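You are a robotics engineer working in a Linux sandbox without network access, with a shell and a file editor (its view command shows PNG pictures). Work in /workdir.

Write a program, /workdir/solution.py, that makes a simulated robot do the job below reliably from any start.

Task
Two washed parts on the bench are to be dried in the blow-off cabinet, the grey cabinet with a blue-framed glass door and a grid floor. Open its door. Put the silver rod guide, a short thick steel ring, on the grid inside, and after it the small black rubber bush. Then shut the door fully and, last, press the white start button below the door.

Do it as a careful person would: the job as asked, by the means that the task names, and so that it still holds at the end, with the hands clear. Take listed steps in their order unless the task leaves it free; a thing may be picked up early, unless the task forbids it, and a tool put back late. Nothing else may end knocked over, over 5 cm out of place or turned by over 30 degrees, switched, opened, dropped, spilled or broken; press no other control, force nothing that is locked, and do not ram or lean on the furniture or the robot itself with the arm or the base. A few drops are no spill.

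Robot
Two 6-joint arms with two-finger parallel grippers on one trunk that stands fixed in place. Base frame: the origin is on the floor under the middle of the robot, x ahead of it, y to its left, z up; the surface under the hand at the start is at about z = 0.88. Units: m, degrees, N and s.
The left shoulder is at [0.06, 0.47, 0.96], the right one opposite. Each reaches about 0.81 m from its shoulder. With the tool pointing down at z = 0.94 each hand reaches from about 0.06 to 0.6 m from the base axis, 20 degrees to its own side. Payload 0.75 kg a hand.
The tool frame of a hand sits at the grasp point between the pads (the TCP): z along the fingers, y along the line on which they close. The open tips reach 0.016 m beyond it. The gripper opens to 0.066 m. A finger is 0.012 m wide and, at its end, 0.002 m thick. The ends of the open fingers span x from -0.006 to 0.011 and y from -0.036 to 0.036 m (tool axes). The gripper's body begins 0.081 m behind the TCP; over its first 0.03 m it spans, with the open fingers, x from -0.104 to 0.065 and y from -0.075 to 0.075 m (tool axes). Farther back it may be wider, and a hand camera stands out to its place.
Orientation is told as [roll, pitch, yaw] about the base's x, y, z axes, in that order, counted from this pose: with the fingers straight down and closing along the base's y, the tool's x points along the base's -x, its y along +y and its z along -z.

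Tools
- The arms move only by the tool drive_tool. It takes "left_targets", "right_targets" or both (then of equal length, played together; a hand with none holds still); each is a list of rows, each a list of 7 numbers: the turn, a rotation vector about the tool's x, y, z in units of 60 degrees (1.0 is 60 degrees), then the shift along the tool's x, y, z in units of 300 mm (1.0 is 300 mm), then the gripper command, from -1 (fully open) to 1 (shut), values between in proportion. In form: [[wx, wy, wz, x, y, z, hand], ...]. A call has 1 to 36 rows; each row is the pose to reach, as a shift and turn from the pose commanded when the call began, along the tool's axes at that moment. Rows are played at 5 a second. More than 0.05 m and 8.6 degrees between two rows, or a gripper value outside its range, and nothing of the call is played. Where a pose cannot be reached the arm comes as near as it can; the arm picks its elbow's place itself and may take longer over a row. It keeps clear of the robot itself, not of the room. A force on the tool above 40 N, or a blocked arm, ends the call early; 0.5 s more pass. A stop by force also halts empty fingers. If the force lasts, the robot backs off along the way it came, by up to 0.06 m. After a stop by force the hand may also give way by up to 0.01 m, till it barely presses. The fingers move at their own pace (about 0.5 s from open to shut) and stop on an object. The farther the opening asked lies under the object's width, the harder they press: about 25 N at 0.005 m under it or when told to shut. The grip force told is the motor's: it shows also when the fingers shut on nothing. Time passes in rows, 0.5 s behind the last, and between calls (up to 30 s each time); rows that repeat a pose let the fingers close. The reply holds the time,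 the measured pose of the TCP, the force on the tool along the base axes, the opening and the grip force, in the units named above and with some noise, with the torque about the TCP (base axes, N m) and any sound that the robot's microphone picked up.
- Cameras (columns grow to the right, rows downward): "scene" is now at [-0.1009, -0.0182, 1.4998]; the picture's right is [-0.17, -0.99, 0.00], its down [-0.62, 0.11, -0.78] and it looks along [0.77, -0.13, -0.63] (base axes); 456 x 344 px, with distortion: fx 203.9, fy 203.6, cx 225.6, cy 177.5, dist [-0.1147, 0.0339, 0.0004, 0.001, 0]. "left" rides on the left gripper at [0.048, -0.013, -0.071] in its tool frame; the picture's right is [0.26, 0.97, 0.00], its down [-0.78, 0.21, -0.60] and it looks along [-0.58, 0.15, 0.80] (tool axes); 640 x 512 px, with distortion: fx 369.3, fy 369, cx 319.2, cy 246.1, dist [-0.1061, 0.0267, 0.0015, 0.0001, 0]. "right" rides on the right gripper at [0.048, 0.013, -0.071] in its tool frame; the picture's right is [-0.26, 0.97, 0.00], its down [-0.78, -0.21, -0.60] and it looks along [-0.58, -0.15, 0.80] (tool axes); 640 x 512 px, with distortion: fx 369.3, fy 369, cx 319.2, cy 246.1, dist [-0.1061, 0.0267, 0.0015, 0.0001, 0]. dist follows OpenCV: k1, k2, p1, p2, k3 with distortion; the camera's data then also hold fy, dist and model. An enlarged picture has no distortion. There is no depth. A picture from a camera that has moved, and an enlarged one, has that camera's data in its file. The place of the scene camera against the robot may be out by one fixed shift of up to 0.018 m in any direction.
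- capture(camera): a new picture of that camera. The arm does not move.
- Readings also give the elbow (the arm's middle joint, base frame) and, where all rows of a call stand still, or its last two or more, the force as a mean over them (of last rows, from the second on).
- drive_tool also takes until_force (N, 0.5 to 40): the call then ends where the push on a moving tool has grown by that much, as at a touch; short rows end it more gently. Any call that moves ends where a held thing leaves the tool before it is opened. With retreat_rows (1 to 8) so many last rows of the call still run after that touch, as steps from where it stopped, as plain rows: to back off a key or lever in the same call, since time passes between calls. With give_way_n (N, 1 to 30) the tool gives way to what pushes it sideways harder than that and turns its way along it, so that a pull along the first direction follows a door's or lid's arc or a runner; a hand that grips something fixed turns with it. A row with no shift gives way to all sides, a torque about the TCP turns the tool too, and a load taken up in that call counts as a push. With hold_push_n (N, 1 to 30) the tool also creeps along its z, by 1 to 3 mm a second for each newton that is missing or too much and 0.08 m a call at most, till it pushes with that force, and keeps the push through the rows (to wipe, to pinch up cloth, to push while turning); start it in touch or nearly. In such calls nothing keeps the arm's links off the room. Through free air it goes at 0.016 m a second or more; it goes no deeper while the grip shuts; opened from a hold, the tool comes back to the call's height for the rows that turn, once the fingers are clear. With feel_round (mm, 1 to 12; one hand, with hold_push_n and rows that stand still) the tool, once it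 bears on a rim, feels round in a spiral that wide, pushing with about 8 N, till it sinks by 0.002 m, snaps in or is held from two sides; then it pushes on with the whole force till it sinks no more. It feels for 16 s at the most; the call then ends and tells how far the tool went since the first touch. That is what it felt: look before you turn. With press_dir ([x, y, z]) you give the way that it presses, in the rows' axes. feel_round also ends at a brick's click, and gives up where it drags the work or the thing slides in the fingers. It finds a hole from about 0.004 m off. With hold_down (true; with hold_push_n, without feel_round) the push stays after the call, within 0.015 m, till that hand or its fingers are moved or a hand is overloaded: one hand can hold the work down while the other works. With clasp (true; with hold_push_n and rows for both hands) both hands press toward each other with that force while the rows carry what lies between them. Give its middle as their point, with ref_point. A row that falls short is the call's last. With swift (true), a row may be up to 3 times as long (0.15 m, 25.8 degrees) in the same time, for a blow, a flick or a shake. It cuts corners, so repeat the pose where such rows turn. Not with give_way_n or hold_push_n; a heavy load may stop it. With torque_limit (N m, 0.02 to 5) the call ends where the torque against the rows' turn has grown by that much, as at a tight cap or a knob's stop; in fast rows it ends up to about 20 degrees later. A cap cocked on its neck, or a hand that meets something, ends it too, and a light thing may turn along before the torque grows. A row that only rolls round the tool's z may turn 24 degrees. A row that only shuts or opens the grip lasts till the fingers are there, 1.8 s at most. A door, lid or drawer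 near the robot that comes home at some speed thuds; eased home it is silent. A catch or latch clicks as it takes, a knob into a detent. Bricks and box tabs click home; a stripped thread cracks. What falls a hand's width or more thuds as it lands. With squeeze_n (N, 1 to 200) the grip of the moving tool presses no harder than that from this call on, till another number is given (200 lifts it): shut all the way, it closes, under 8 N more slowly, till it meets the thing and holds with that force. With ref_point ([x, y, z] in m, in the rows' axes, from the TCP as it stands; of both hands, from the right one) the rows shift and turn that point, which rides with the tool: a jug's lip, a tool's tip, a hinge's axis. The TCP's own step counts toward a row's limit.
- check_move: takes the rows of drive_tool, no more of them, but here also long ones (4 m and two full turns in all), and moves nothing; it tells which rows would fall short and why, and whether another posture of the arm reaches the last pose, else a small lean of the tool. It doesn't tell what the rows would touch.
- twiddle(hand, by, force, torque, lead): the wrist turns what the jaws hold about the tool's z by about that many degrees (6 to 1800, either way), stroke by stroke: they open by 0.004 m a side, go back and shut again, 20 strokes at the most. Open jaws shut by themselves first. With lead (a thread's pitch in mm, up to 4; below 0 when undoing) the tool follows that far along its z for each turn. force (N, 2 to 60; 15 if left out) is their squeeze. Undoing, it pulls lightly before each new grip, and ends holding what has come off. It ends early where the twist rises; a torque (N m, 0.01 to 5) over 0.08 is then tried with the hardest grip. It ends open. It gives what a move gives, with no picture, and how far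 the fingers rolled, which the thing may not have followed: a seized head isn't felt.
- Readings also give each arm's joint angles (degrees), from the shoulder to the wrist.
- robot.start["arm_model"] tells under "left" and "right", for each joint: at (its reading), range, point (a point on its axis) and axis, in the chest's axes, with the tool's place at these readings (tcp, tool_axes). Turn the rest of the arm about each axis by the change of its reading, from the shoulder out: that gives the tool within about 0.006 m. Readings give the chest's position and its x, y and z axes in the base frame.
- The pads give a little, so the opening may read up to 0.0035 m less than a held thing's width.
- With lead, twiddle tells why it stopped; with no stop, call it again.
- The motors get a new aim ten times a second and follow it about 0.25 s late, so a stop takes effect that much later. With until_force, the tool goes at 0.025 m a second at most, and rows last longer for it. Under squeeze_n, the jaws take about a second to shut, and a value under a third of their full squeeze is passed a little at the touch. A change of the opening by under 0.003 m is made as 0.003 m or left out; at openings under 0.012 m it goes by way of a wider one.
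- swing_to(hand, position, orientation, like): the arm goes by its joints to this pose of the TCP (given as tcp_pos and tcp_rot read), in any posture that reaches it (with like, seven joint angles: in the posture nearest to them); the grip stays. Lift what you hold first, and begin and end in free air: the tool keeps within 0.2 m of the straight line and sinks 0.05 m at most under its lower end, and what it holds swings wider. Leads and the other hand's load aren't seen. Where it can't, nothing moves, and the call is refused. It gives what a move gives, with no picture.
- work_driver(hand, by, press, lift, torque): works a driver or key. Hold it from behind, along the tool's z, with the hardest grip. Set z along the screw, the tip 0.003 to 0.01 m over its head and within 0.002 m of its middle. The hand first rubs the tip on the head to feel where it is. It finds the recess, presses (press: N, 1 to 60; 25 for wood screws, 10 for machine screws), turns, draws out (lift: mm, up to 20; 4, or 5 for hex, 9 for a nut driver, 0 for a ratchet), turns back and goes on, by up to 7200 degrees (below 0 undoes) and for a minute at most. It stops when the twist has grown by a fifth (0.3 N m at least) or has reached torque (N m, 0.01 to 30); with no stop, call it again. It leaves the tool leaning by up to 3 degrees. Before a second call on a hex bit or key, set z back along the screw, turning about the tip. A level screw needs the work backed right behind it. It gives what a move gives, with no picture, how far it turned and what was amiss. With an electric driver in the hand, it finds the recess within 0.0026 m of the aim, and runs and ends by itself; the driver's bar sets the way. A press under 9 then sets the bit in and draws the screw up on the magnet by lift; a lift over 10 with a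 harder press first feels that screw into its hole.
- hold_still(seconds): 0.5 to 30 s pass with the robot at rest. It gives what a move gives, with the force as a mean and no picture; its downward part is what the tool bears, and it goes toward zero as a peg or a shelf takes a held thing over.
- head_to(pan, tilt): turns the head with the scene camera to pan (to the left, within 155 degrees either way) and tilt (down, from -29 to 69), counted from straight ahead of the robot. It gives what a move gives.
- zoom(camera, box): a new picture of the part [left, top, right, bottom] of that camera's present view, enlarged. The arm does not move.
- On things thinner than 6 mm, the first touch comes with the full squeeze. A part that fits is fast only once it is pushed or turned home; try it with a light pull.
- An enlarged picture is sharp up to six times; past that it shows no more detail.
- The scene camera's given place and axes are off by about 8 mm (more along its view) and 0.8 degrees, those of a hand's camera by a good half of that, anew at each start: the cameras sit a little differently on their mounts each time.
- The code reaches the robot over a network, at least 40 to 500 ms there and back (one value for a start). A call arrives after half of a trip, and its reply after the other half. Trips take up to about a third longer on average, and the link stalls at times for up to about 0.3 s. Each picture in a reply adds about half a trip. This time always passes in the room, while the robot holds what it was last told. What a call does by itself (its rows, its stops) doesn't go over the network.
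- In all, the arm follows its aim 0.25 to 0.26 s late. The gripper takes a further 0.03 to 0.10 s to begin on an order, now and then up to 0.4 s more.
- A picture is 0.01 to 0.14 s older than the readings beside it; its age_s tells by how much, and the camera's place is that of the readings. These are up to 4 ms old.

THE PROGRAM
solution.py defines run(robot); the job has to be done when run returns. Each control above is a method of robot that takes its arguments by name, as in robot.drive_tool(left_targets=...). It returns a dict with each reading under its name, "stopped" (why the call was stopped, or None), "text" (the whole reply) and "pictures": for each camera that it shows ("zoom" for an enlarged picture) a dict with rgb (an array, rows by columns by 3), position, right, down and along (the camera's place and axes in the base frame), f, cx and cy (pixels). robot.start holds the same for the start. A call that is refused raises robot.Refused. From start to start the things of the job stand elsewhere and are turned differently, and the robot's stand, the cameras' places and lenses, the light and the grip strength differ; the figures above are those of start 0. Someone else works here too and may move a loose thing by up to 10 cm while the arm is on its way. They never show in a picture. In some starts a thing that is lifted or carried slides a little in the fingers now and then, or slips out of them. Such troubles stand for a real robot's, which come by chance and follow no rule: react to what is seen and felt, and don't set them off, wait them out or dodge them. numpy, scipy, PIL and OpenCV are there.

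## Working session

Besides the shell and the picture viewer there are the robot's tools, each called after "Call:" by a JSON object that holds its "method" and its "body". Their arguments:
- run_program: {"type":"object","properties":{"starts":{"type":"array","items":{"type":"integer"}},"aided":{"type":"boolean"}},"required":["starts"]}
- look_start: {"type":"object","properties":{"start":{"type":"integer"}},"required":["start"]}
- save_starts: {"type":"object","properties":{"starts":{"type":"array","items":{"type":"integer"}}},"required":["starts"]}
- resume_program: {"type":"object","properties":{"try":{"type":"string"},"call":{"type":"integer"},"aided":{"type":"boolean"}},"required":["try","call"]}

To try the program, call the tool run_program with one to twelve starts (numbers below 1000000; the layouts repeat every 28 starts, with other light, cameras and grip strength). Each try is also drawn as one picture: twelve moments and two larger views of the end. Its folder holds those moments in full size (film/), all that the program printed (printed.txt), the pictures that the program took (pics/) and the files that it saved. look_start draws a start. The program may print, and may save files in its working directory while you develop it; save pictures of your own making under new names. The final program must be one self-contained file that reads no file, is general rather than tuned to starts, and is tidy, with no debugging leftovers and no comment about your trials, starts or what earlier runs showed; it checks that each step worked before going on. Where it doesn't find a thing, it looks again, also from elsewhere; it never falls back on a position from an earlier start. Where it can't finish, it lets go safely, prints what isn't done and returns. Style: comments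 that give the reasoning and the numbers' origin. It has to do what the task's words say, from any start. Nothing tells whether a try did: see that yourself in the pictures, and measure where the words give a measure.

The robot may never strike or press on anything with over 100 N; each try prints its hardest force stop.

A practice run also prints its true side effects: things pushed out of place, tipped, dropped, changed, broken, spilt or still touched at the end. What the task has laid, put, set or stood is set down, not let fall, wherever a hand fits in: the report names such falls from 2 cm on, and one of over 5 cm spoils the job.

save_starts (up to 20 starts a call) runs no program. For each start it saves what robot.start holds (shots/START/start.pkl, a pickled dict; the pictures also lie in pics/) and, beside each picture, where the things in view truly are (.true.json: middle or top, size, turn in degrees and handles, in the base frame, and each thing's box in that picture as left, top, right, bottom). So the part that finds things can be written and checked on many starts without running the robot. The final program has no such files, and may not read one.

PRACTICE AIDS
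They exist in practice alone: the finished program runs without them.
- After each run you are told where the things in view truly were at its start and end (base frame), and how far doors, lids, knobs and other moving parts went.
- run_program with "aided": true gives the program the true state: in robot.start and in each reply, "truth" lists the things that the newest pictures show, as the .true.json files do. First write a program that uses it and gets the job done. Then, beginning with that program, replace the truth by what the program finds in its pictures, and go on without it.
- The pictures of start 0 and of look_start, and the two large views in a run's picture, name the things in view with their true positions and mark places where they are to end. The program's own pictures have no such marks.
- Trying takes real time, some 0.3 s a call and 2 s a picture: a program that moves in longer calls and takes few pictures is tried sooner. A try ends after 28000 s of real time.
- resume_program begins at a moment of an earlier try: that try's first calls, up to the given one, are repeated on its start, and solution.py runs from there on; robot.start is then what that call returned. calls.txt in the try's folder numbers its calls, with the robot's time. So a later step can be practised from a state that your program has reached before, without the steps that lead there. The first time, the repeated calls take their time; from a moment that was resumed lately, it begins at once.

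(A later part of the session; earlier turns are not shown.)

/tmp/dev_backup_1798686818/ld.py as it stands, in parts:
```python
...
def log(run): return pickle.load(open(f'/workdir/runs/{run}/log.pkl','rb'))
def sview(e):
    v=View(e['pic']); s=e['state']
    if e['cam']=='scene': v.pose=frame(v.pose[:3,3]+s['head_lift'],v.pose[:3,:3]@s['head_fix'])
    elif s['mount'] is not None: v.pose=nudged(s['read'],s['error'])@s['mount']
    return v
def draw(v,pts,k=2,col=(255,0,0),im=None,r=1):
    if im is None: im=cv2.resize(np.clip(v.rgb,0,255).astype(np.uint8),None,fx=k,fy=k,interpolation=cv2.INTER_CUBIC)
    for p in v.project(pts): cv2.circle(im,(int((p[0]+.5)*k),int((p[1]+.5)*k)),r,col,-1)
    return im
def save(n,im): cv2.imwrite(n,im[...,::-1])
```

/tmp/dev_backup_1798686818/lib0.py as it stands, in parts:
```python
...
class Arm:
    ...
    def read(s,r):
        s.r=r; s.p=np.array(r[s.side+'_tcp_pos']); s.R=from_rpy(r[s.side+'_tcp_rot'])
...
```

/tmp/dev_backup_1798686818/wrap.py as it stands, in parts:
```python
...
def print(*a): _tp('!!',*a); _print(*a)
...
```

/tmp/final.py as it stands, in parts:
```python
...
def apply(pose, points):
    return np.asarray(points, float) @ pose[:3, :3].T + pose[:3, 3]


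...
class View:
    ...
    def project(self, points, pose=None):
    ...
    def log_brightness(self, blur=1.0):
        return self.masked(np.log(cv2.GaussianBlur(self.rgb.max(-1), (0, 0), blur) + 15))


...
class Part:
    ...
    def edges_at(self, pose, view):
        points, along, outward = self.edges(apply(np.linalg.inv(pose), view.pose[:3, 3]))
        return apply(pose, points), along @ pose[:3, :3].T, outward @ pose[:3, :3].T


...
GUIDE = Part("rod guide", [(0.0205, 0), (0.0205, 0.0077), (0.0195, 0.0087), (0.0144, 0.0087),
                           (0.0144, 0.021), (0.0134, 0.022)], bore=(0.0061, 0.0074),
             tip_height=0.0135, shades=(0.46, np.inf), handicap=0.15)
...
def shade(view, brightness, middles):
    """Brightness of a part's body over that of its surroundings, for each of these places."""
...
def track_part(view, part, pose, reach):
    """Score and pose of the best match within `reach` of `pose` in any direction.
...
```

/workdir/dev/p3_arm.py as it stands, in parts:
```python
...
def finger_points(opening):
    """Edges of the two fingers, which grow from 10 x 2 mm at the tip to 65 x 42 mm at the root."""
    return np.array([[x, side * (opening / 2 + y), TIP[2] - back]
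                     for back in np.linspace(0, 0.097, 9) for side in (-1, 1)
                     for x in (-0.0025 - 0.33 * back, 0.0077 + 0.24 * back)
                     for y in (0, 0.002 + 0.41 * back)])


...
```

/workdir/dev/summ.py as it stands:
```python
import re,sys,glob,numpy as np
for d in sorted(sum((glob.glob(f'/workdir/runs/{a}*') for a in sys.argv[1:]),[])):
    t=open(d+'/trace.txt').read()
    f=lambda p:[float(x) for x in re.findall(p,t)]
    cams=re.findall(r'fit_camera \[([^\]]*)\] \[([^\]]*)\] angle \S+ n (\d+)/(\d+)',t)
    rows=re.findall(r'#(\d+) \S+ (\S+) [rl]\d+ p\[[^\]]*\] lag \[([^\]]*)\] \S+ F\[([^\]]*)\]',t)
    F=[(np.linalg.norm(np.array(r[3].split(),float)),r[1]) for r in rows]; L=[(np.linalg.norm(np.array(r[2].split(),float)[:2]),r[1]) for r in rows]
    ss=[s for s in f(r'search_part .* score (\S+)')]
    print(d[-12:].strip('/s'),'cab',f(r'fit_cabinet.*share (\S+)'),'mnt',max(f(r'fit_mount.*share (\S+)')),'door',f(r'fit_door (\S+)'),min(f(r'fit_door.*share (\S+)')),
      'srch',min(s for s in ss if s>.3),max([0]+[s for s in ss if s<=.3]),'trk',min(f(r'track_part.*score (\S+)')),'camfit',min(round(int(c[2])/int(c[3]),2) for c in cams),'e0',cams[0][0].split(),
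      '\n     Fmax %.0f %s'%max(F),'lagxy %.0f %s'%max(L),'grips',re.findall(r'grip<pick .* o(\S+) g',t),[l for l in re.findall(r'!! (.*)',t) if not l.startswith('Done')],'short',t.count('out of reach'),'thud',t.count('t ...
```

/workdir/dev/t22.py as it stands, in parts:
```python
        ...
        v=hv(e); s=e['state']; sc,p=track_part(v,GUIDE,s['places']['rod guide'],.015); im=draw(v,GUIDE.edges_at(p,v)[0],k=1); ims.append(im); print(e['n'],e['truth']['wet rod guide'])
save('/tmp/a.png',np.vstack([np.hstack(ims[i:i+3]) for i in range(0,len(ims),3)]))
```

```bash
cd /workdir/dev; python3 summ.py 017; cd ../runs/017_start128; cat printed.txt; grep -n -E '^(   >|!!)|STOP|heard' trace.txt | cut -c1-220
```

```text
017_start124 cab [0.9] mnt 1.0 door [41.61, 91.99, 15.9, 0.07] 0.84 srch 0.57 0 trk 0.07 camfit 0.68 e0 ['9.3', '7.5', '4.2'] 
     Fmax 29 move<press_home lagxy 7 move<place grips ['28.3', '27.9'] ['Trying again: the rod guide is not where it was.'] short 0 thud 0
017_start125 cab [0.91] mnt 0.96 door [41.18, 93.78, 14.02, 0.12] 0.86 srch 0.62 0 trk 0.09 camfit 0.68 e0 ['-12.', '-3.5', '-4.4'] 
     Fmax 29 move<press_start lagxy 8 move<press_home grips ['27.9', '28.5'] ['Trying again: the rod guide is not where it was.'] short 0 thud 0
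017_start126 cab [0.91] mnt 0.96 door [41.9, 93.11, 12.9, 0.13] 0.87 srch 0.34 0.02 trk 0.57 camfit 0.72 e0 ['-8.7', '-7.6', '2.'] 
     Fmax 30 move<place lagxy 9 move<press_home grips ['28.1', '27.8'] [] short 0 thud 0
017_start127 cab [0.9] mnt 0.99 door [41.28, 92.29, 22.31, 0.05] 0.85 srch 0.55 0 trk 0.54 camfit 0.81 e0 ['-12.', '-3.', '0.7'] 
     Fmax 32 move<press_home lagxy 9 move<press_home grips ['27.8', '27.5'] [] short 0 thud 0
017_start128 cab [0.9] mnt 0.97 door [40.9, 93.82, 7.74, 0.05] 0.87 srch 0.31 0.3 trk 0.16 camfit 0.68 e0 ['16.1', '-6.6', '-9.9'] 
     Fmax 36 move<settle<pick lagxy 83 travel<place grips ['39.9', '40.6', '28.3'] ['Trying again: the right arm was stopped in row 13 (right hand): the held thing left the tool.', 'Trying again: the rod guide seems to be 23 mm aside.', 'Trying again: the rod guide is not where it was.', 'Trying again: the rod guide is not where it was.', 'Trying again: the rod guide is not where it was.', 'Trying again: the rod guide is not where it was.'] short 0 thud 0
017_start129 cab [0.9] mnt 0.97 door [41.2, 92.19, 11.76, 0.1] 0.91 srch 0.6 0 trk 0.62 camfit 0.76 e0 ['-15.', '1.7', '3.9'] 
     Fmax 29 move<place lagxy 7 move<press_home grips ['28.6', '28.3'] [] short 0 thud 0
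017_start130 cab [0.89] mnt 1.0 door [41.12, 92.75, 17.56, 0.02] 0.82 srch 0.6 0 trk 0.58 camfit 0.64 e0 ['-7.1', '13.', '9.2'] 
     Fmax 33 move<press_home lagxy 8 move<press_home grips ['27.8', '28.1'] [] short 0 thud 0
017_start131 cab [0.91] mnt 0.99 door [42.05, 92.48, 24.82, 0.12] 0.74 srch 0.52 0 trk 0.67 camfit 0.59 e0 ['16.4', '-8.8', '3.'] 
     Fmax 33 move<swing_back lagxy 7 move<press_home grips ['28.6', '28.3'] [] short 0 thud 0
017_start132 cab [0.9] mnt 0.96 door [42.41, 92.39, 26.15, 0.11] 0.77 srch 0.59 0 trk 0.62 camfit 0.75 e0 ['-7.4', '1.8', '10.5'] 
     Fmax 34 move<swing_back lagxy 8 move<push_open grips ['28.3', '27.0'] [] short 0 thud 0
017_start133 cab [0.9] mnt 0.99 door [41.61, 92.94, 30.25, 0.03] 0.81 srch 0.36 0 trk 0.65 camfit 0.68 e0 ['-10.4', '-4.1', '0.7'] 
     Fmax 36 move<press_home lagxy 9 move<press_home grips ['27.8', '28.1'] [] short 0 thud 0
Trying again: the right arm was stopped in row 13 (right hand): the held thing left the tool.
Trying again: the rod guide seems to be 23 mm aside.
Trying again: the rod guide is not where it was.
Trying again: the rod guide is not where it was.
Trying again: the rod guide is not where it was.
Trying again: the rod guide is not where it was.
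Done: both parts are on the grid, the door is shut and the cabinet has started.
1:   > fit_cabinet [0.4313 0.2179] yaw 0.67 true None share 0.90
2:   > fit_mount [-9.  -1.2  3.7] [ 0.1 -0.1  0.2] share 0.97
5:   > fit_camera [16.1 -6.6 -9.9] [ 0.1  3.6 -3.8] angle -0.0 n 140/176
13:   > fit_door 40.90 share 0.87 true None
22:   > fit_door 93.82 share 0.95 true None
23:   > search_part rubber bush rel [-0.0644 -0.4026  0.895 ] up 1.00 score 0.67
24:   > search_part rod guide rel [-0.0294 -0.6235  0.891 ] up 1.00 score 0.64
26:   > track_part rod guide rel [-0.0273 -0.6341  0.8869] up 1.00 score 0.62
29:   > track_part rod guide rel [-0.034  -0.6186  0.8879] up 1.00 score 0.56
32:   > track_part rod guide rel [-0.0285 -0.6234  0.888 ] up 1.00 score 0.49
39:#43 84.5 travel<place r16 p[ 0.36  -0.135  1.034] lag [ 26 -79 -14] 3.8 F[ 0 -2 -1] o0.0 g17 J[ 59  -5 114 -46  38  61] STOP stopped in row 13 (right hand): the held thing left the tool; the commanded pose is now the 
40:!! Trying again: the right arm was stopped in row 13 (right hand): the held thing left the tool.
44:   > search_part rod guide rel [ 0.0149 -0.5535  0.891 ] up 1.00 score 0.18
45:   > search_part rod guide rel [-0.0475 -0.3743  0.891 ] up 1.00 score 0.34
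46:   > search_part rod guide rel [-0.0515 -0.3742  0.891 ] up 1.00 score 0.35
47:   > search_part rod guide rel [0.0136 0.0105 0.891 ] up 1.00 score 0.19
48:   > search_part rod guide rel [-0.031 -0.709  0.891] up 1.00 score 0.10
49:   > search_part rod guide rel [ 0.0246 -0.3699  1.023 ] up 1.00 score 0.15
50:   > search_part rod guide rel [ 0.0235 -0.0319  1.023 ] up 1.00 score 0.14
51:   > search_part rod guide rel [ 0.0224 -0.5536  0.8973] up -0.42 score 0.14
52:   > search_part rod guide rel [-0.0475 -0.3743  0.891 ] up -1.00 score 0.58
54:   > track_part rod guide rel [-0.0545 -0.3844  0.8716] up -1.00 score 0.42
55:!! Trying again: the rod guide seems to be 23 mm aside.
58:   > search_part rod guide rel [-0.0505 -0.3742  0.891 ] up 1.00 score 0.35
59:   > search_part rod guide rel [-0.049  -0.3742  0.891 ] up 1.00 score 0.34
60:   > search_part rod guide rel [-0.0515 -0.3742  0.891 ] up 1.00 score 0.36
61:   > search_part rod guide rel [0.0121 0.0105 0.891 ] up 1.00 score 0.19
62:   > search_part rod guide rel [-0.0143 -0.8217  0.891 ] up 1.00 score 0.13
63:   > search_part rod guide rel [ 0.0303 -0.3895  1.023 ] up 1.00 score 0.14
64:   > search_part rod guide rel [ 0.0284 -0.1294  1.023 ] up 1.00 score 0.14
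65:   > search_part rod guide rel [-0.049  -0.3742  0.891 ] up -1.00 score 0.54
67:   > track_part rod guide rel [-0.0485 -0.3835  0.8651] up -1.00 score 0.53
69:   > track_part rod guide rel [-0.0609 -0.3813  0.8906] up -1.00 score 0.16
70:!! Trying again: the rod guide is not where it was.
73:   > search_part rod guide rel [-0.0505 -0.3742  0.891 ] up 1.00 score 0.34
74:   > search_part rod guide rel [-0.0475 -0.3743  0.891 ] up 1.00 score 0.33
75:   > search_part rod guide rel [-0.0515 -0.3742  0.891 ] up 1.00 score 0.36
76:   > search_part rod guide rel [0.0136 0.0105 0.891 ] up 1.00 score 0.18
77:   > search_part rod guide rel [-0.143  -0.7916  0.891 ] up 1.00 score 0.09
78:   > search_part rod guide rel [ 0.0246 -0.3699  1.023 ] up 1.00 score 0.14
79:   > search_part rod guide rel [ 0.0265 -0.0304  1.023 ] up 1.00 score 0.14
80:   > search_part rod guide rel [-0.049  -0.3742  0.891 ] up -1.00 score 0.53
82:   > track_part rod guide rel [-0.0549 -0.3773  0.9051] up -1.00 score 0.42
85:   > track_part rod guide rel [-0.0522 -0.3788  0.8981] up -1.00 score 0.41
90:   > track_part rod guide rel [-0.0363 -0.3646  0.8942] up -1.00 score 0.29
91:!! Trying again: the rod guide is not where it was.
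94:   > search_part rod guide rel [-0.0505 -0.3742  0.891 ] up 1.00 score 0.34
95:   > search_part rod guide rel [-0.049  -0.3742  0.891 ] up 1.00 score 0.34
96:   > search_part rod guide rel [-0.0515 -0.3742  0.891 ] up 1.00 score 0.37
97:   > search_part rod guide rel [0.0136 0.0105 0.891 ] up 1.00 score 0.18
98:   > search_part rod guide rel [-0.0148 -0.7347  0.891 ] up 1.00 score 0.10
99:   > search_part rod guide rel [ 0.026  -0.3714  1.023 ] up 1.00 score 0.14
100:   > search_part rod guide rel [ 0.0265 -0.0304  1.023 ] up 1.00 score 0.14
101:   > search_part rod guide rel [-0.049  -0.3742  0.891 ] up -1.00 score 0.53
103:   > track_part rod guide rel [-0.0421 -0.37    0.8772] up -1.00 score 0.48
106:   > track_part rod guide rel [-0.055  -0.3744  0.9053] up -1.00 score 0.34
109:   > track_part rod guide rel [-0.0378 -0.3725  0.8944] up -1.00 score 0.26
110:!! Trying again: the rod guide is not where it was.
113:   > search_part rod guide rel [-0.0505 -0.3742  0.891 ] up 1.00 score 0.34
114:   > search_part rod guide rel [-0.0475 -0.3743  0.891 ] up 1.00 score 0.34
115:   > search_part rod guide rel [-0.0515 -0.3742  0.891 ] up 1.00 score 0.36
116:   > search_part rod guide rel [0.0106 0.0106 0.891 ] up 1.00 score 0.19
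117:   > search_part rod guide rel [-0.031 -0.709  0.891] up 1.00 score 0.10
118:   > search_part rod guide rel [ 0.0246 -0.3699  1.023 ] up 1.00 score 0.14
119:   > search_part rod guide rel [ 0.0265 -0.0304  1.023 ] up 1.00 score 0.15
120:   > search_part rod guide rel [-0.049  -0.3742  0.891 ] up -1.00 score 0.53
122:   > track_part rod guide rel [-0.0407 -0.3697  0.8734] up -1.00 score 0.51
125:   > track_part rod guide rel [-0.0419 -0.3644  0.9016] up -1.00 score 0.31
130:   > track_part rod guide rel [-0.0552 -0.3848  0.9013] up -1.00 score 0.27
131:!! Trying again: the rod guide is not where it was.
134:   > search_part rod guide rel [-0.0505 -0.3742  0.891 ] up 1.00 score 0.34
135:   > search_part rod guide rel [-0.049  -0.3742  0.891 ] up 1.00 score 0.34
136:   > search_part rod guide rel [-0.0515 -0.3742  0.891 ] up 1.00 score 0.36
137:   > search_part rod guide rel [0.0121 0.012  0.891 ] up 1.00 score 0.18
138:   > search_part rod guide rel [-0.031  -0.7105  0.891 ] up 1.00 score 0.09
139:   > search_part rod guide rel [ 0.0261 -0.3699  1.023 ] up 1.00 score 0.15
140:   > search_part rod guide rel [ 0.0116 -0.0287  1.023 ] up 1.00 score 0.14
141:   > search_part rod guide rel [-0.049  -0.3742  0.891 ] up -1.00 score 0.53
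143:   > track_part rod guide rel [-0.0644 -0.3936  0.8876] up -1.00 score 0.53
145:   > track_part rod guide rel [-0.048  -0.3689  0.9   ] up -1.00 score 0.35
148:   > track_part rod guide rel [-0.0383 -0.3705  0.8956] up -1.00 score 0.31
154:   > fit_camera [15.8 -4.7 -7.1] [ 0.4  4.9 -3.6] angle 93.8 n 81/99
164:   > search_part rod guide rel [ 0.0686 -0.2093  1.023 ] up 1.00 score 0.28
165:   > search_part rod guide rel [ 0.0134 -0.5535  0.891 ] up 1.00 score 0.19
166:   > search_part rod guide rel [-0.0923 -0.3992  0.891 ] up 1.00 score 0.18
167:   > search_part rod guide rel [0.0136 0.0105 0.891 ] up 1.00 score 0.18
168:   > search_part rod guide rel [-0.031 -0.709  0.891] up 1.00 score 0.09
169:   > search_part rod guide rel [ 0.07   -0.2084  1.023 ] up 1.00 score 0.28
170:   > search_part rod guide rel [ 0.0694 -0.2094  1.023 ] up 1.00 score 0.30
171:   > search_part rod guide rel [ 0.0701 -0.2093  1.023 ] up -1.00 score 0.38
172:   > search_part rod guide rel [ 0.0223 -0.4306  0.8973] up -0.42 score 0.14
173:   > search_part rod guide rel [ 0.0213 -0.4321  0.8973] up -0.42 score 0.14
174:   > search_part rod guide rel [-0.1528  0.026   0.8973] up -0.42 score 0.23
175:   > search_part rod guide rel [-0.1509 -0.7     0.8973] up -0.42 score 0.04
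176:   > search_part rod guide rel [ 0.07   -0.2084  1.023 ] up -1.00 score 0.39
177:   > search_part rod guide rel [ 0.0694 -0.2094  1.023 ] up -1.00 score 0.40
178:   > search_part rubber bush rel [-0.0749 -0.4069  0.895 ] up 1.00 score 0.71
180:   > track_part rubber bush rel [-0.0837 -0.403   0.8912] up 1.00 score 0.64
183:   > track_part rubber bush rel [-0.0738 -0.4066  0.8939] up 1.00 score 0.60
186:   > track_part rubber bush rel [-0.0747 -0.4076  0.8953] up 1.00 score 0.57
190:   > fit_camera [ 20.4  -9.9 -10.7] [ 1.4  3.8 -2.9] angle 93.8 n 72/77
201:   > search_part rubber bush rel [ 0.0761 -0.2774  1.027 ] up 1.00 score 0.57
202:   > search_part rod guide rel [ 0.0679 -0.2094  1.023 ] up 1.00 score 0.27
203:   > search_part rod guide rel [ 0.0134 -0.5535  0.891 ] up 1.00 score 0.19
204:   > search_part rod guide rel [-0.0157 -0.2651  0.891 ] up 1.00 score 0.12
205:   > search_part rod guide rel [0.0136 0.012  0.891 ] up 1.00 score 0.17
206:   > search_part rod guide rel [-0.0158 -0.8216  0.891 ] up 1.00 score 0.13
207:   > search_part rod guide rel [ 0.07   -0.2084  1.023 ] up 1.00 score 0.29
208:   > search_part rod guide rel [ 0.0694 -0.2094  1.023 ] up 1.00 score 0.31
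209:   > search_part rod guide rel [ 0.0694 -0.2094  1.023 ] up -1.00 score 0.35
210:   > search_part rod guide rel [ 0.0223 -0.4306  0.8973] up -0.42 score 0.15
211:   > search_part rod guide rel [ 0.0214 -0.4306  0.8973] up -0.42 score 0.15
212:   > search_part rod guide rel [-0.1528  0.026   0.8973] up -0.42 score 0.24
213:   > search_part rod guide rel [-0.0143 -0.8172  0.8973] up -0.42 score 0.07
214:   > search_part rod guide rel [ 0.07   -0.2084  1.023 ] up -1.00 score 0.40
215:   > search_part rod guide rel [ 0.0694 -0.2094  1.023 ] up -1.00 score 0.40
223:   > fit_door 7.74 share 0.92 true None
227:#263 633.1 move<press_home r5 p[ 0.38  -0.153  1.294] lag [ 0  1 -7] 0.8 F[ -6 -10  -8] o0.0 g15 J[ 67  -8  87 -76  61  72]  {'heard': 'click'}
236:   > fit_door 0.05 share 0.89 true None
238:   > fit_camera [ 18.5  -7.9 -10.8] [ 0.4  2.8 -4.4] angle 0.1 n 110/137
243:   > fit_camera [ 20.3  -9.4 -10.9] [ 0.8  2.3 -3.8] angle 0.1 n 73/107
251:#288 671.1 move<press_start r2 p[0.387 0.065 0.934] lag [ -8   0 -10] 1.0 F[-10 -19   2] o0.0 g16 J[ 72  42  68 -63  55  90]  {'heard': 'click'}
255:   > started True
256:!! Done: both parts are on the grid, the door is shut and the cabinet has started.
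```

View /workdir/runs/017_start128/film.png

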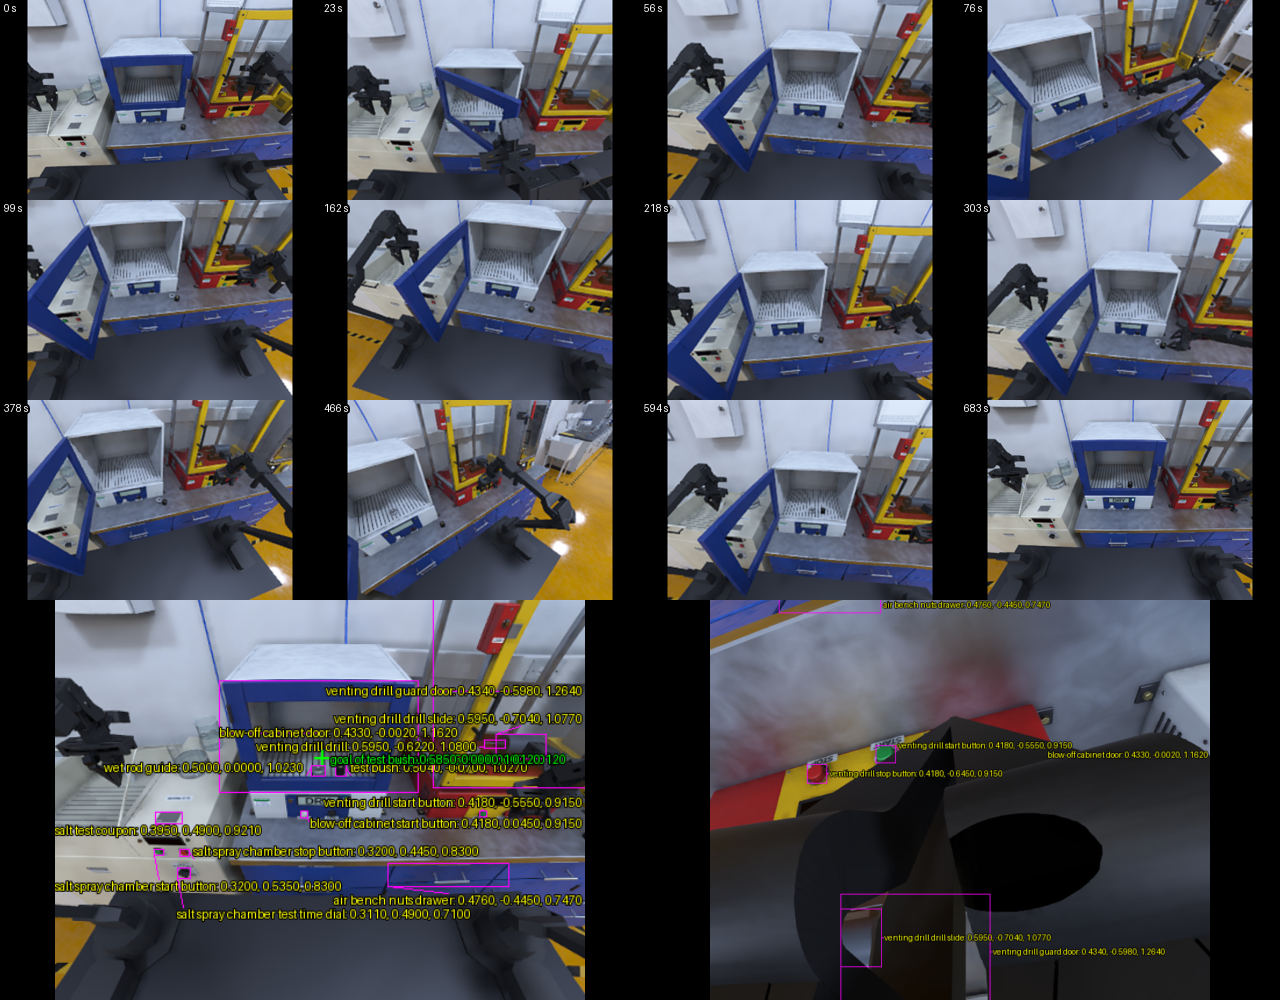

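```bash
cd /workdir/runs/017_start128; sed -n 23,43p trace.txt | cut -c1-200; echo; sed -n 140,163p trace.txt | cut -c1-200; python3 - <<'E'
import pickle
L=pickle.load(open('log.pkl','rb'))
print([(i,e['n'],e['cam']) for i,e in enumerate(L) if e['cam']=='right'])
E
for s in 126 133; do grep -E 'search_part' ../017_start$s/trace.txt; echo; done
```

```text
   > search_part rubber bush rel [-0.0644 -0.4026  0.895 ] up 1.00 score 0.67
   > search_part rod guide rel [-0.0294 -0.6235  0.891 ] up 1.00 score 0.64
#29 65.4 travel<pick r10 p[ 0.336 -0.4    0.974] lag [ 2 -2  4] 0.5 F[-1  0  7] o66.1 g0 J[ 27 -36 152 -48  26  63]  
   > track_part rod guide rel [-0.0273 -0.6341  0.8869] up 1.00 score 0.62
#31 67.9 move<settle<pick r5 p[ 0.366 -0.41   0.942] lag [ 1 -1  5] 0.9 F[-1  3  3] o53.9 g0 J[ 19 -25 153 -75  13  85]  
#32 68.9 move<settle<pick r2 p[ 0.366 -0.409  0.938] lag [ 2 -1  6] 1.0 F[ 1 -1  4] o53.9 g0 J[ 20 -24 154 -80  13  91]  
   > track_part rod guide rel [-0.034  -0.6186  0.8879] up 1.00 score 0.56
#34 71.2 move<settle<pick r4 p[ 0.383 -0.406  0.909] lag [-2 -1  0] 0.2 F[-8 -3  2] o53.9 g0 J[  19  -14  153 -115   13  126]  
#35 72.3 move<settle<pick r2 p[ 0.386 -0.405  0.908] lag [-2 -1 -1] 0.1 F[-8 -3  1] o53.9 g0 J[  19  -14  152 -116   14  127]  
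   > track_part rod guide rel [-0.0285 -0.6234  0.888 ] up 1.00 score 0.49
#37 74.2 move<settle<pick r2 p[ 0.387 -0.405  0.909] lag [1 0 2] 0.4 F[ 2 -3  4] o53.9 g0 J[  19  -13  152 -118   14  129]  
#38 75.3 move<settle<pick r2 p[ 0.388 -0.404  0.908] lag [3 0 4] 0.7 F[ 3 -3  3] o53.9 g0 J[  19  -13  152 -121   14  133]  
#39 76.3 move<settle<pick r2 p[ 0.385 -0.405  0.905] lag [2 0 2] 0.4 F[5 0 2] o53.9 g0 J[  19  -13  153 -122   14  134]  
#40 77.3 move<settle<pick r2 p[ 0.384 -0.406  0.904] lag [-1 -1 -1] 0.2 F[ 2  0 -2] o53.9 g0 J[  19  -13  153 -120   14  131]  
#41 78.7 grip<pick r3 p[ 0.384 -0.406  0.903] lag [-1 -1 -1] 0.3 F[-2  1  0] o39.9 g21 J[  19  -13  153 -119   14  131]  
#42 80.8 move<pick r7 p[ 0.37  -0.407  0.959] lag [-2 -3 -6] 1.4 F[ 4 -3 -7] o39.9 g21 J[ 20 -26 149 -49  18  60]  
#43 84.5 travel<place r16 p[ 0.36  -0.135  1.034] lag [ 26 -79 -14] 3.8 F[ 0 -2 -1] o0.0 g17 J[ 59  -5 114 -46  38  61] STOP stopped in row 13 (right hand): the held thing left the tool; the commanded
!! Trying again: the right arm was stopped in row 13 (right hand): the held thing left the tool.
#44 86.7 move<retrace<back_off r8 p[ 0.37  -0.182  1.016] lag [ 0  2 -5] 0.6 F[ 7 11  2] o0.0 g17 J[ 53  -9 122 -47  32  61]  
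#45 91.3 travel<park<find_part r19 p[ 0.25  -0.471  1.096] lag [-1 -2  0] 1.0 F[-4  2 -5] o0.0 g17 J[ -5 -48 124   4  80  -8]  
#46 swing_to {'hand': 'right', 'position': [0.25080435550915314, -0.4692652921517192, 1.095610334470794], 'orientation': [-0.21370448406349007, -23.567586053222605, 3.925903386089509], 'like': [-4.6, 

   > search_part rod guide rel [ 0.0116 -0.0287  1.023 ] up 1.00 score 0.14
   > search_part rod guide rel [-0.049  -0.3742  0.891 ] up -1.00 score 0.53
#175 418.0 travel<pick r20 p[ 0.35  -0.203  0.948] lag [-2 -1  0] 0.4 F[ 3 -1  7] o65.5 g0 J[ 33  -7 131  50  26 -74]  
   > track_part rod guide rel [-0.0644 -0.3936  0.8876] up -1.00 score 0.53
#177 420.1 move<settle<pick r4 p[ 0.347 -0.198  0.915] lag [-2  0  0] 0.3 F[ 2 -1  6] o53.6 g0 J[ 34  -2 134  64  21 -89]  
   > track_part rod guide rel [-0.048  -0.3689  0.9   ] up -1.00 score 0.35
#179 422.2 move<settle<pick r4 p[ 0.358 -0.177  0.897] lag [-2 -5  0] 0.4 F[-12 -17  12] o53.6 g0 J[ 37   4 131  72  18 -95]  
#180 423.2 move<settle<pick r2 p[ 0.361 -0.173  0.897] lag [-2 -5  0] 0.4 F[-11 -15   8] o53.6 g0 J[ 37   4 130  71  17 -94]  
   > track_part rod guide rel [-0.0383 -0.3705  0.8956] up -1.00 score 0.31
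#182 425.1 move<settle<pick r2 p[ 0.366 -0.172  0.897] lag [-5 -3 -5] 0.6 F[-12  -8   4] o53.6 g0 J[ 36   5 128  68  18 -92]  
#183 426.1 move<settle<pick r2 p[ 0.372 -0.169  0.901] lag [-4 -3 -5] 0.8 F[-11  -5   0] o53.6 g0 J[ 36   6 127  64  19 -88]  
#184 427.5 grip<pick r3 p[ 0.372 -0.168  0.901] lag [-4 -3 -5] 0.8 F[-10  -6   1] o40.6 g21 J[ 36   6 127  64  19 -87]  
#185 429.5 move<pick r7 p[ 0.361 -0.184  0.944] lag [ -4  -3 -18] 2.6 F[  0   1 -11] o40.6 g22 J[ 35  -2 126  44  26 -67]  
#186 433.4 travel<place r16 p[ 0.337 -0.067  1.04 ] lag [-1 -3 -8] 1.3 F[ -4 -14  -6] o40.6 g21 J[ 65   4  99 -36  46  53]  
   > fit_camera [15.8 -4.7 -7.1] [ 0.4  4.9 -3.6] angle 93.8 n 81/99
#188 437.7 move<place r15 p[ 0.501 -0.     1.07 ] lag [  1   0 -12] 1.4 F[-18 -18 -10] o40.6 g21 J[47 32 51 -2 54 -3]  
#189 439.3 move<set_down<place r5 p[0.502 0.002 1.04 ] lag [  2   2 -14] 1.4 F[14 15 11] o40.3 g20 J[47 32 56 -2 48 -3]  
#190 440.5 move<set_down<place r3 p[0.502 0.002 1.04 ] lag [  2   2 -10] 0.8 F[12 14 12] o40.3 g20 J[47 32 57 -2 47 -3]  
#191 441.7 move<set_down<place r3 p[0.502 0.002 1.04 ] lag [ 2  2 -6] 0.5 F[12 14 13] o40.3 g21 J[47 32 58 -2 46 -3]  
#192 442.9 move<set_down<place r3 p[0.502 0.002 1.04 ] lag [2 2 3] 0.6 F[ 9  9 14] o40.3 g21 J[47 31 59 -2 45 -3]  
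#193 444.3 grip<set_down<place r3 p[0.501 0.001 1.036] lag [ 1  1 -2] 0.2 F[2 2 9] o58.1 g0 J[47 31 60 -2 45 -3]  
#194 445.6 move<set_down<place r3 p[ 0.5   -0.001  1.062] lag [  1  -1 -11] 1.2 F[-16 -17  -9] o58.1 g0 J[47 32 54 -2 52 -3]  
#195 448.5 move<place r11 p[0.367 0.003 1.093] lag [  5   4 -24] 2.3 F[11 16  4] o58.1 g0 J[ 61  15  74 -14  51  14]  
#196 453.9 travel<park<find_part r23 p[ 0.251 -0.465  1.1  ] lag [-2  1 -3] 0.8 F[-5  0 -4] o58.1 g0 J[  1 -48 123   1  80  -3]  
[(1, 5, 'right'), (6, 30, 'right'), (7, 33, 'right'), (8, 36, 'right'), (16, 62, 'right'), (24, 80, 'right'), (25, 82, 'right'), (33, 100, 'right'), (34, 103, 'right'), (35, 108, 'right'), (43, 126, 'right'), (44, 129, 'right'), (45, 132, 'right'), (53, 150, 'right'), (54, 153, 'right'), (55, 158, 'right'), (63, 176, 'right'), (64, 178, 'right'), (65, 181, 'right'), (66, 187, 'right'), (75, 214, 'right'), (76, 217, 'right'), (77, 220, 'right'), (78, 224, 'right'), (89, 275, 'right'), (90, 280, 'right')]
   > search_part rubber bush rel [ 0.0257 -0.5546  0.895 ] up 1.00 score 0.02
   > search_part rubber bush rel [-0.1101 -0.2312  0.895 ] up 1.00 score 0.74
   > search_part rod guide rel [-0.075  -0.3515  0.891 ] up 1.00 score 0.34
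   > search_part rod guide rel [-0.0749 -0.3485  0.891 ] up 1.00 score 0.72
   > search_part rod guide rel [ 0.085 -0.214  1.023] up 1.00 score 0.55
   > search_part rubber bush rel [-0.1101 -0.2312  0.895 ] up 1.00 score 0.68
   > search_part rubber bush rel [ 0.0835 -0.2805  1.027 ] up 1.00 score 0.61
   > search_part rod guide rel [ 0.0835 -0.2155  1.023 ] up 1.00 score 0.54

   > search_part rubber bush rel [-0.0389 -0.3514  0.895 ] up 1.00 score 0.36
   > search_part rubber bush rel [-0.0383 -0.3529  0.895 ] up 1.00 score 0.71
   > search_part rod guide rel [-0.0205 -0.5089  0.891 ] up 1.00 score 0.65
   > search_part rod guide rel [ 0.097  -0.1885  1.023 ] up 1.00 score 0.59
   > search_part rubber bush rel [-0.0383 -0.3529  0.895 ] up 1.00 score 0.71
   > search_part rubber bush rel [ 0.097  -0.2685  1.027 ] up 1.00 score 0.57
   > search_part rod guide rel [ 0.097  -0.1885  1.023 ] up 1.00 score 0.57
```

```bash
cd /workdir/dev; cat ld.py | head -40; cat summ.py | head -40
```

```text
import pickle,json,sys,time
exec(''.join(open('/workdir/dev/'+f).read() for f in ('p1_head.py','p2_vision.py','p3_arm.py','p4_job.py')))
np.set_printoptions(precision=4,suppress=True,linewidth=200)
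def log(run): return pickle.load(open(f'/workdir/runs/{run}/log.pkl','rb'))
def sview(e):
    v=View(e['pic']); s=e['state']
    if e['cam']=='scene': v.pose=frame(v.pose[:3,3]+s['head_lift'],v.pose[:3,:3]@s['head_fix'])
    elif s['mount'] is not None: v.pose=nudged(s['read'],s['error'])@s['mount']
    return v
def draw(v,pts,k=2,col=(255,0,0),im=None,r=1):
    if im is None: im=cv2.resize(np.clip(v.rgb,0,255).astype(np.uint8),None,fx=k,fy=k,interpolation=cv2.INTER_CUBIC)
    for p in v.project(pts): cv2.circle(im,(int((p[0]+.5)*k),int((p[1]+.5)*k)),r,col,-1)
    return im
def save(n,im): cv2.imwrite(n,im[...,::-1])
import re,sys,glob,numpy as np
for d in sorted(sum((glob.glob(f'/workdir/runs/{a}*') for a in sys.argv[1:]),[])):
    t=open(d+'/trace.txt').read()
    f=lambda p:[float(x) for x in re.findall(p,t)]
    cams=re.findall(r'fit_camera \[([^\]]*)\] \[([^\]]*)\] angle \S+ n (\d+)/(\d+)',t)
    rows=re.findall(r'#(\d+) \S+ (\S+) [rl]\d+ p\[[^\]]*\] lag \[([^\]]*)\] \S+ F\[([^\]]*)\]',t)
    F=[(np.linalg.norm(np.array(r[3].split(),float)),r[1]) for r in rows]; L=[(np.linalg.norm(np.array(r[2].split(),float)[:2]),r[1]) for r in rows]
    ss=[s for s in f(r'search_part .* score (\S+)')]
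    print(d[-12:].strip('/s'),'cab',f(r'fit_cabinet.*share (\S+)'),'mnt',max(f(r'fit_mount.*share (\S+)')),'door',f(r'fit_door (\S+)'),min(f(r'fit_door.*share (\S+)')),
      'srch',min(s for s in ss if s>.3),max([0]+[s for s in ss if s<=.3]),'trk',min(f(r'track_part.*score (\S+)')),'camfit',min(round(int(c[2])/int(c[3]),2) for c in cams),'e0',cams[0][0].split(),
      '\n     Fmax %.0f %s'%max(F),'lagxy %.0f %s'%max(L),'grips',re.findall(r'grip<pick .* o(\S+) g',t),[l for l in re.findall(r'!! (.*)',t) if not l.startswith('Done')],'short',t.count('out of reach'),'thud',t.count('thud'))
```

```bash
cd /workdir/dev; cat > t40.py <<'E'
exec(open('/workdir/dev/ld.py').read())
L=log('017_start128')
ims=[]
for i in (6,7,8,24,25,35,63,64,65):
    e=L[i]; v=sview(e); P=e['state']['places']['rod guide']
    sc,pose=track_part(v,GUIDE,P,0.04 if i in(6,24,63) else 0.015)
    im=draw(v,GUIDE.edges_at(pose,v)[0],k=1,r=1)
    cv2.putText(im,f'{i} {sc:.2f}',(5,25),0,0.8,(255,255,0),2)
    ims.append(im)
save('/tmp/a.png',np.vstack([np.hstack(ims[k:k+3]) for k in (0,3,6)]))
E
python3 t40.py
```

```text
(no output)
```

View /tmp/a.png

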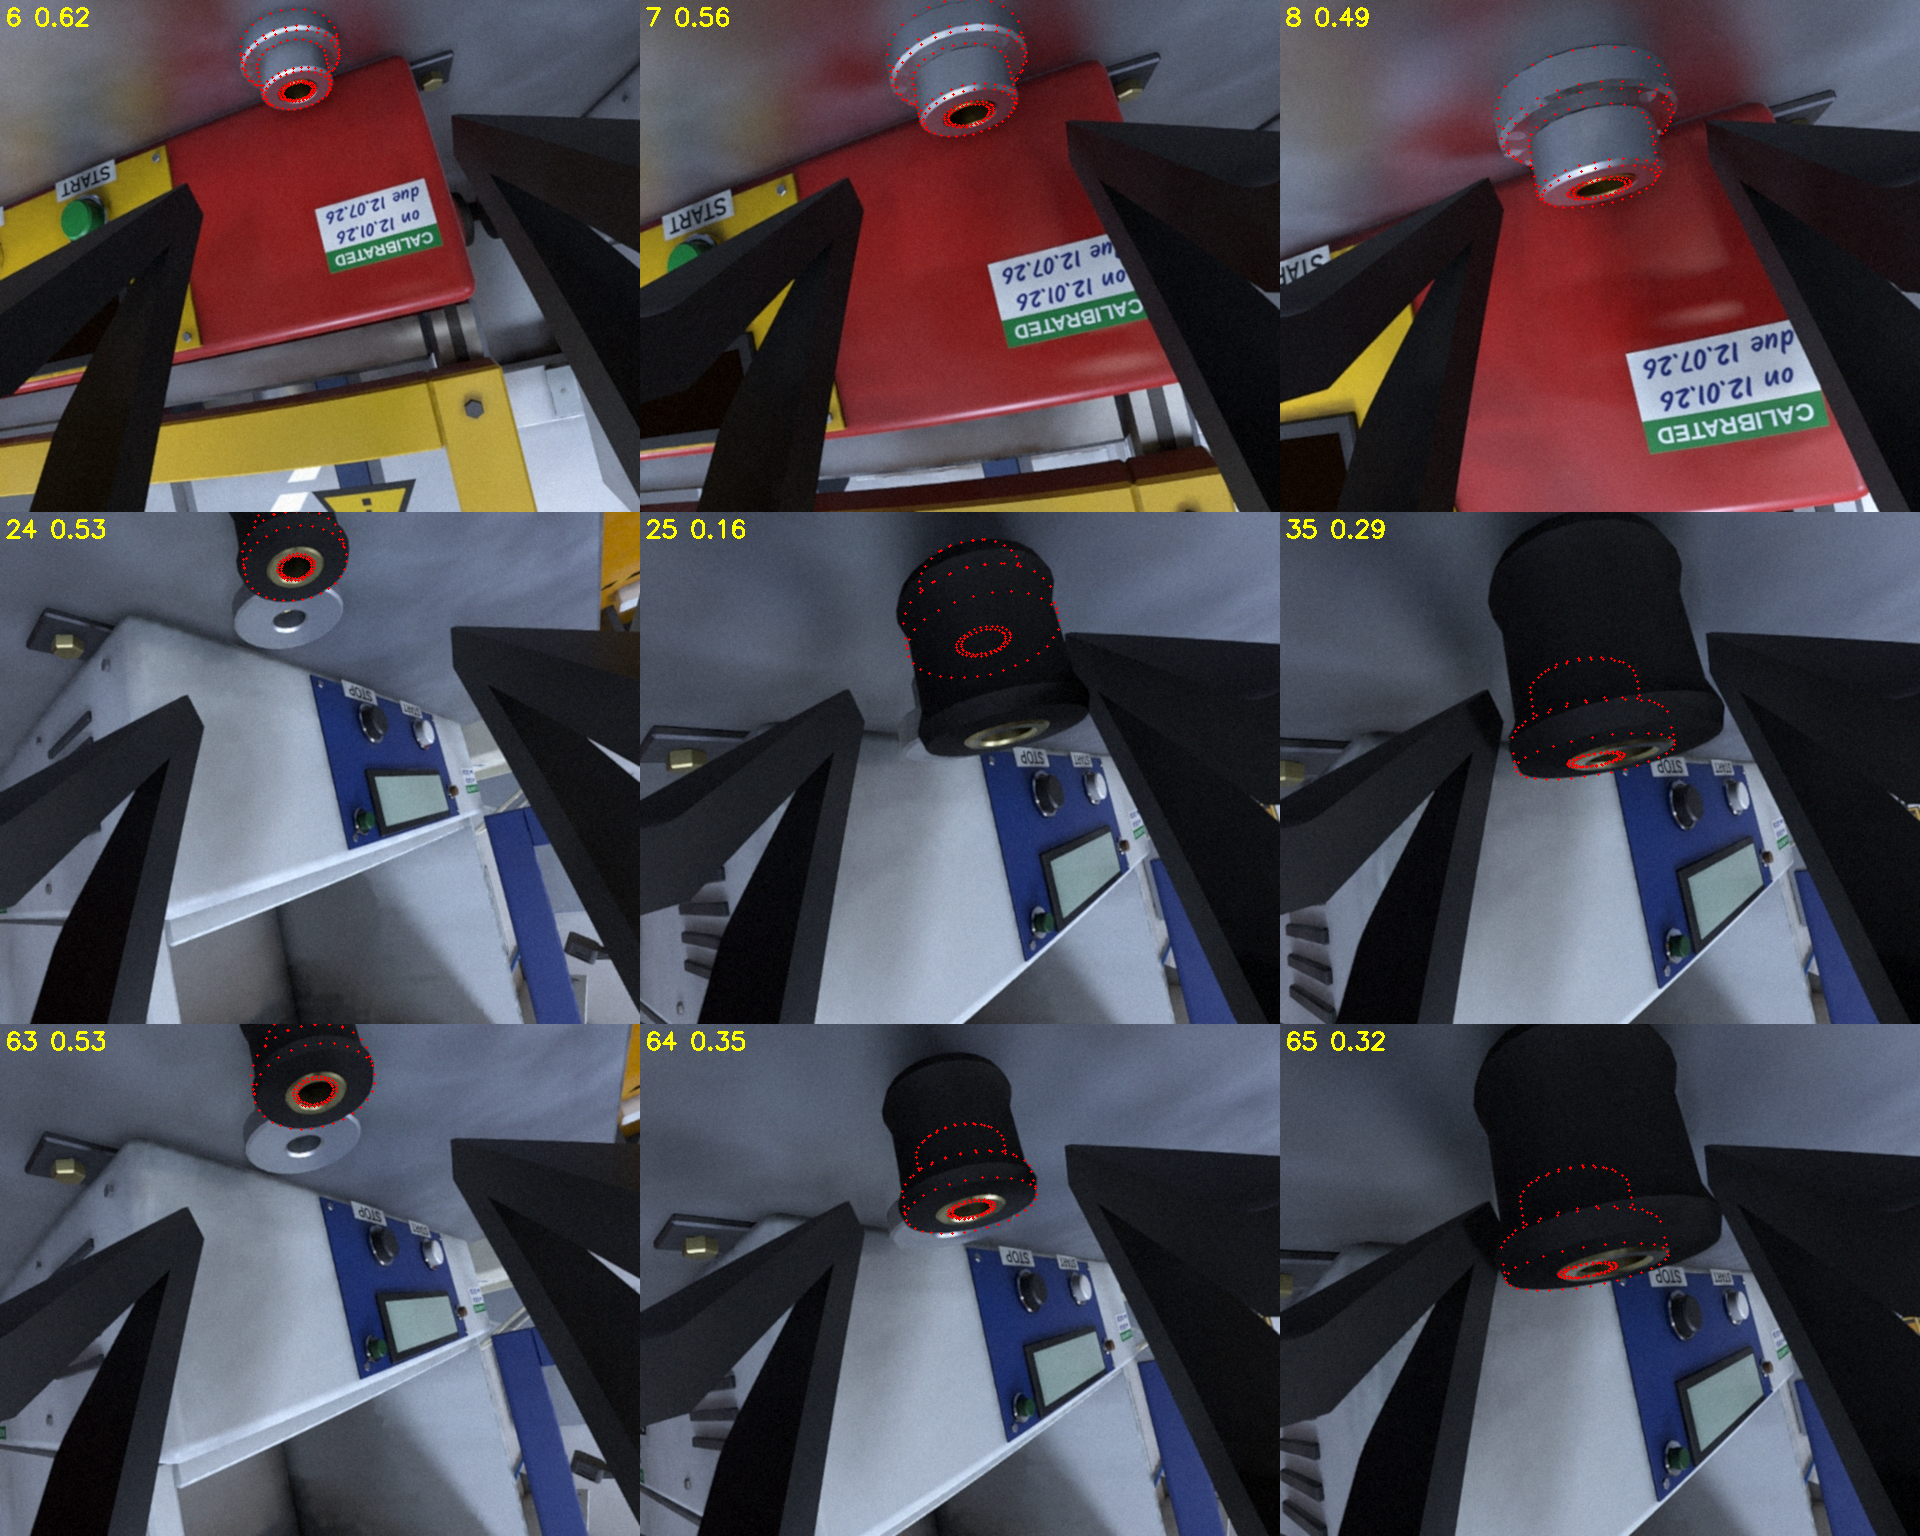

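```bash
cd /workdir/dev; cat > t41.py <<'E'
exec(open('/workdir/dev/ld.py').read())
import glob,os,re
from multiprocessing import Pool
def one(d):
    L=pickle.load(open(d+'/log.pkl','rb')); t=open(d+'/trace.txt').read()
    tr=re.findall(r'track_part (rod guide|rubber bush) rel \[([^\]]*)\] up (\S+) .*?score (\S+)',t)
    es=[e for e in L if 'sight_part' in e['who']]
    out=[]
    if len(tr)!=len(es): return [(d[-8:],'mismatch',len(tr),len(es))]
    for (nm,rel,up,sc),e in zip(tr,es):
        v=sview(e); s=e['state']
        f=finger_points(s['opening']); f=f[f[:,2]>-0.05]; h=np.zeros(v.hidden.shape,np.uint8)
        for p in (f[f[:,1]<=0],f[f[:,1]>=0]): cv2.fillConvexPoly(h,cv2.convexHull(v.project(p,s['mount']).astype(np.int32)),1)
        v.hidden=cv2.dilate(h,np.ones((9,9)))>0
        p=apply(s['cabinet'],np.array(rel.split(),float))
        out.append((d[-8:],nm,float(up),float(sc),round(float(shade(v,v.log_brightness(),p[None])[0]),2)))
    return out
ds=[d for d in sorted(glob.glob('/workdir/runs/01[0-9]*')) if os.path.exists(d+'/trace.txt')]
with Pool(4) as p: R=sum(p.map(one,ds),[])
print([r for r in R if r[1]=='mismatch'])
for nm in ('rod guide','rubber bush'):
    a=np.array([r[4] for r in R if r[1]==nm and r[3]>0.4 and not(r[0]=='start128' and r[2]<0)]); print(nm,len(a),np.sort(a)[:8],np.sort(a)[-8:])
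print([r[3:] for r in R if r[0]=='start128' and r[2]<0])
E
python3 t41.py; cat fake2.py | head -60; echo ------; cat e6.py | head -50
```

```text
[]
rod guide 106 [0.78 0.79 0.79 0.8  0.81 0.82 0.82 0.82] [1.08 1.09 1.09 1.09 1.1  1.1  1.16 1.4 ]
rubber bush 99 [0.28 0.28 0.29 0.29 0.3  0.3  0.3  0.3 ] [0.44 0.44 0.45 0.45 0.47 0.47 0.47 0.47]
[(0.42, 0.37), (0.53, 0.39), (0.16, 0.43), (0.42, 0.36), (0.41, 0.31), (0.29, 0.42), (0.48, 0.33), (0.34, 0.39), (0.26, 0.49), (0.51, 0.42), (0.31, 0.42), (0.27, 0.32), (0.53, 0.36), (0.35, 0.36), (0.31, 0.49)]
exec(open('fake.py').read().split("if __name__")[0])
for n in (map(int,sys.argv[1:]) if sys.argv[1:] else range(28)):
    f,j,T=make(n); t=time.time(); j.angle=92
    j.sight_part=lambda *a:0; j.hand_view=lambda:None
    for p,nm in ((GUIDE,'wet rod guide'),(BUSH,'test bush')): j.places[p]=p.standing(np.r_[T[nm]["centre"][:2],BENCH_Z])
    j.right.move(shifted(j.right.aim,[-0.06,0,0])); j.park(); f.stats={}
    def low(down): j.right.move(down)
    j.set_down=low
    out=f'start {n} {j.cabinet[:2,3]}'
    try:
      for p in (GUIDE,BUSH):
        rel=j.local(j.places[p])[:2]; f.hold=.026
        j.pick(p); s=j.best_slot(p,j.tilt); g=j.best_grasp(p,j.tilt); yw=lambda P:np.degrees(np.arctan2(P[1,2],P[0,2]))
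        path=j.right.plan(j.room(p),j.at_cabinet([-0.075,-0.27,1.035],j.tilt,25))
        out+=f' | {rel} t{j.tilt} g{g[0]:.2f} y{yw(g[1]):.0f} s{s[0]:.2f} {j.local(s[1])[:2]} y{yw(s[2]):.0f} mindx {min(j.local(q@frame(TIP))[0] for q in path):.3f}'
        j.place(p); f.hold=0; j.park()
      j.angle=0; j.press_start(.006)
    except Failed as e: out+=f' FAILED {e}'
    print(out,round(time.time()-t,1))
    for k,(e,c,r,q) in f.stats.items():
        if e<10 or c<.02: print('  ',k,'ease',round(e),'clear',round(c,3),'rows',r,q if q is None else q.round())
------
def run(robot):
    # practice only: lay the bush on its side, then do the job
    job = Job(robot); job.find_cabinet(); job.open_door()
    job.find_part(BUSH); job.find_part(GUIDE); arm=job.right
    part,y=BUSH,-0.28
    job.pick(part); job.places.pop(part)
    p=job.at_cabinet([-0.08,y,0.95],50,job.bearing(apply(job.cabinet,[-0.08,y,0.9])))
    arm.travel(job.room(),p)
    q=p@frame(axes=turn('z',-115))
    arm.move(p@frame(axes=turn('z',-60)),q,shifted(q,[0,0,-0.025]))
    arm.grip(0.06); arm.load=np.zeros((0,3)); arm.move(shifted(q,[0,0,0.03]),shifted(p@frame(axes=turn('z',-60)),[0,0,0.03]),shifted(p,[0,0,0.03]))
    job.park(); job.places.clear()
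    job.load_cabinet(); print(_TRUTH['test bush']); job.shut_door(); job.start_cycle()
```

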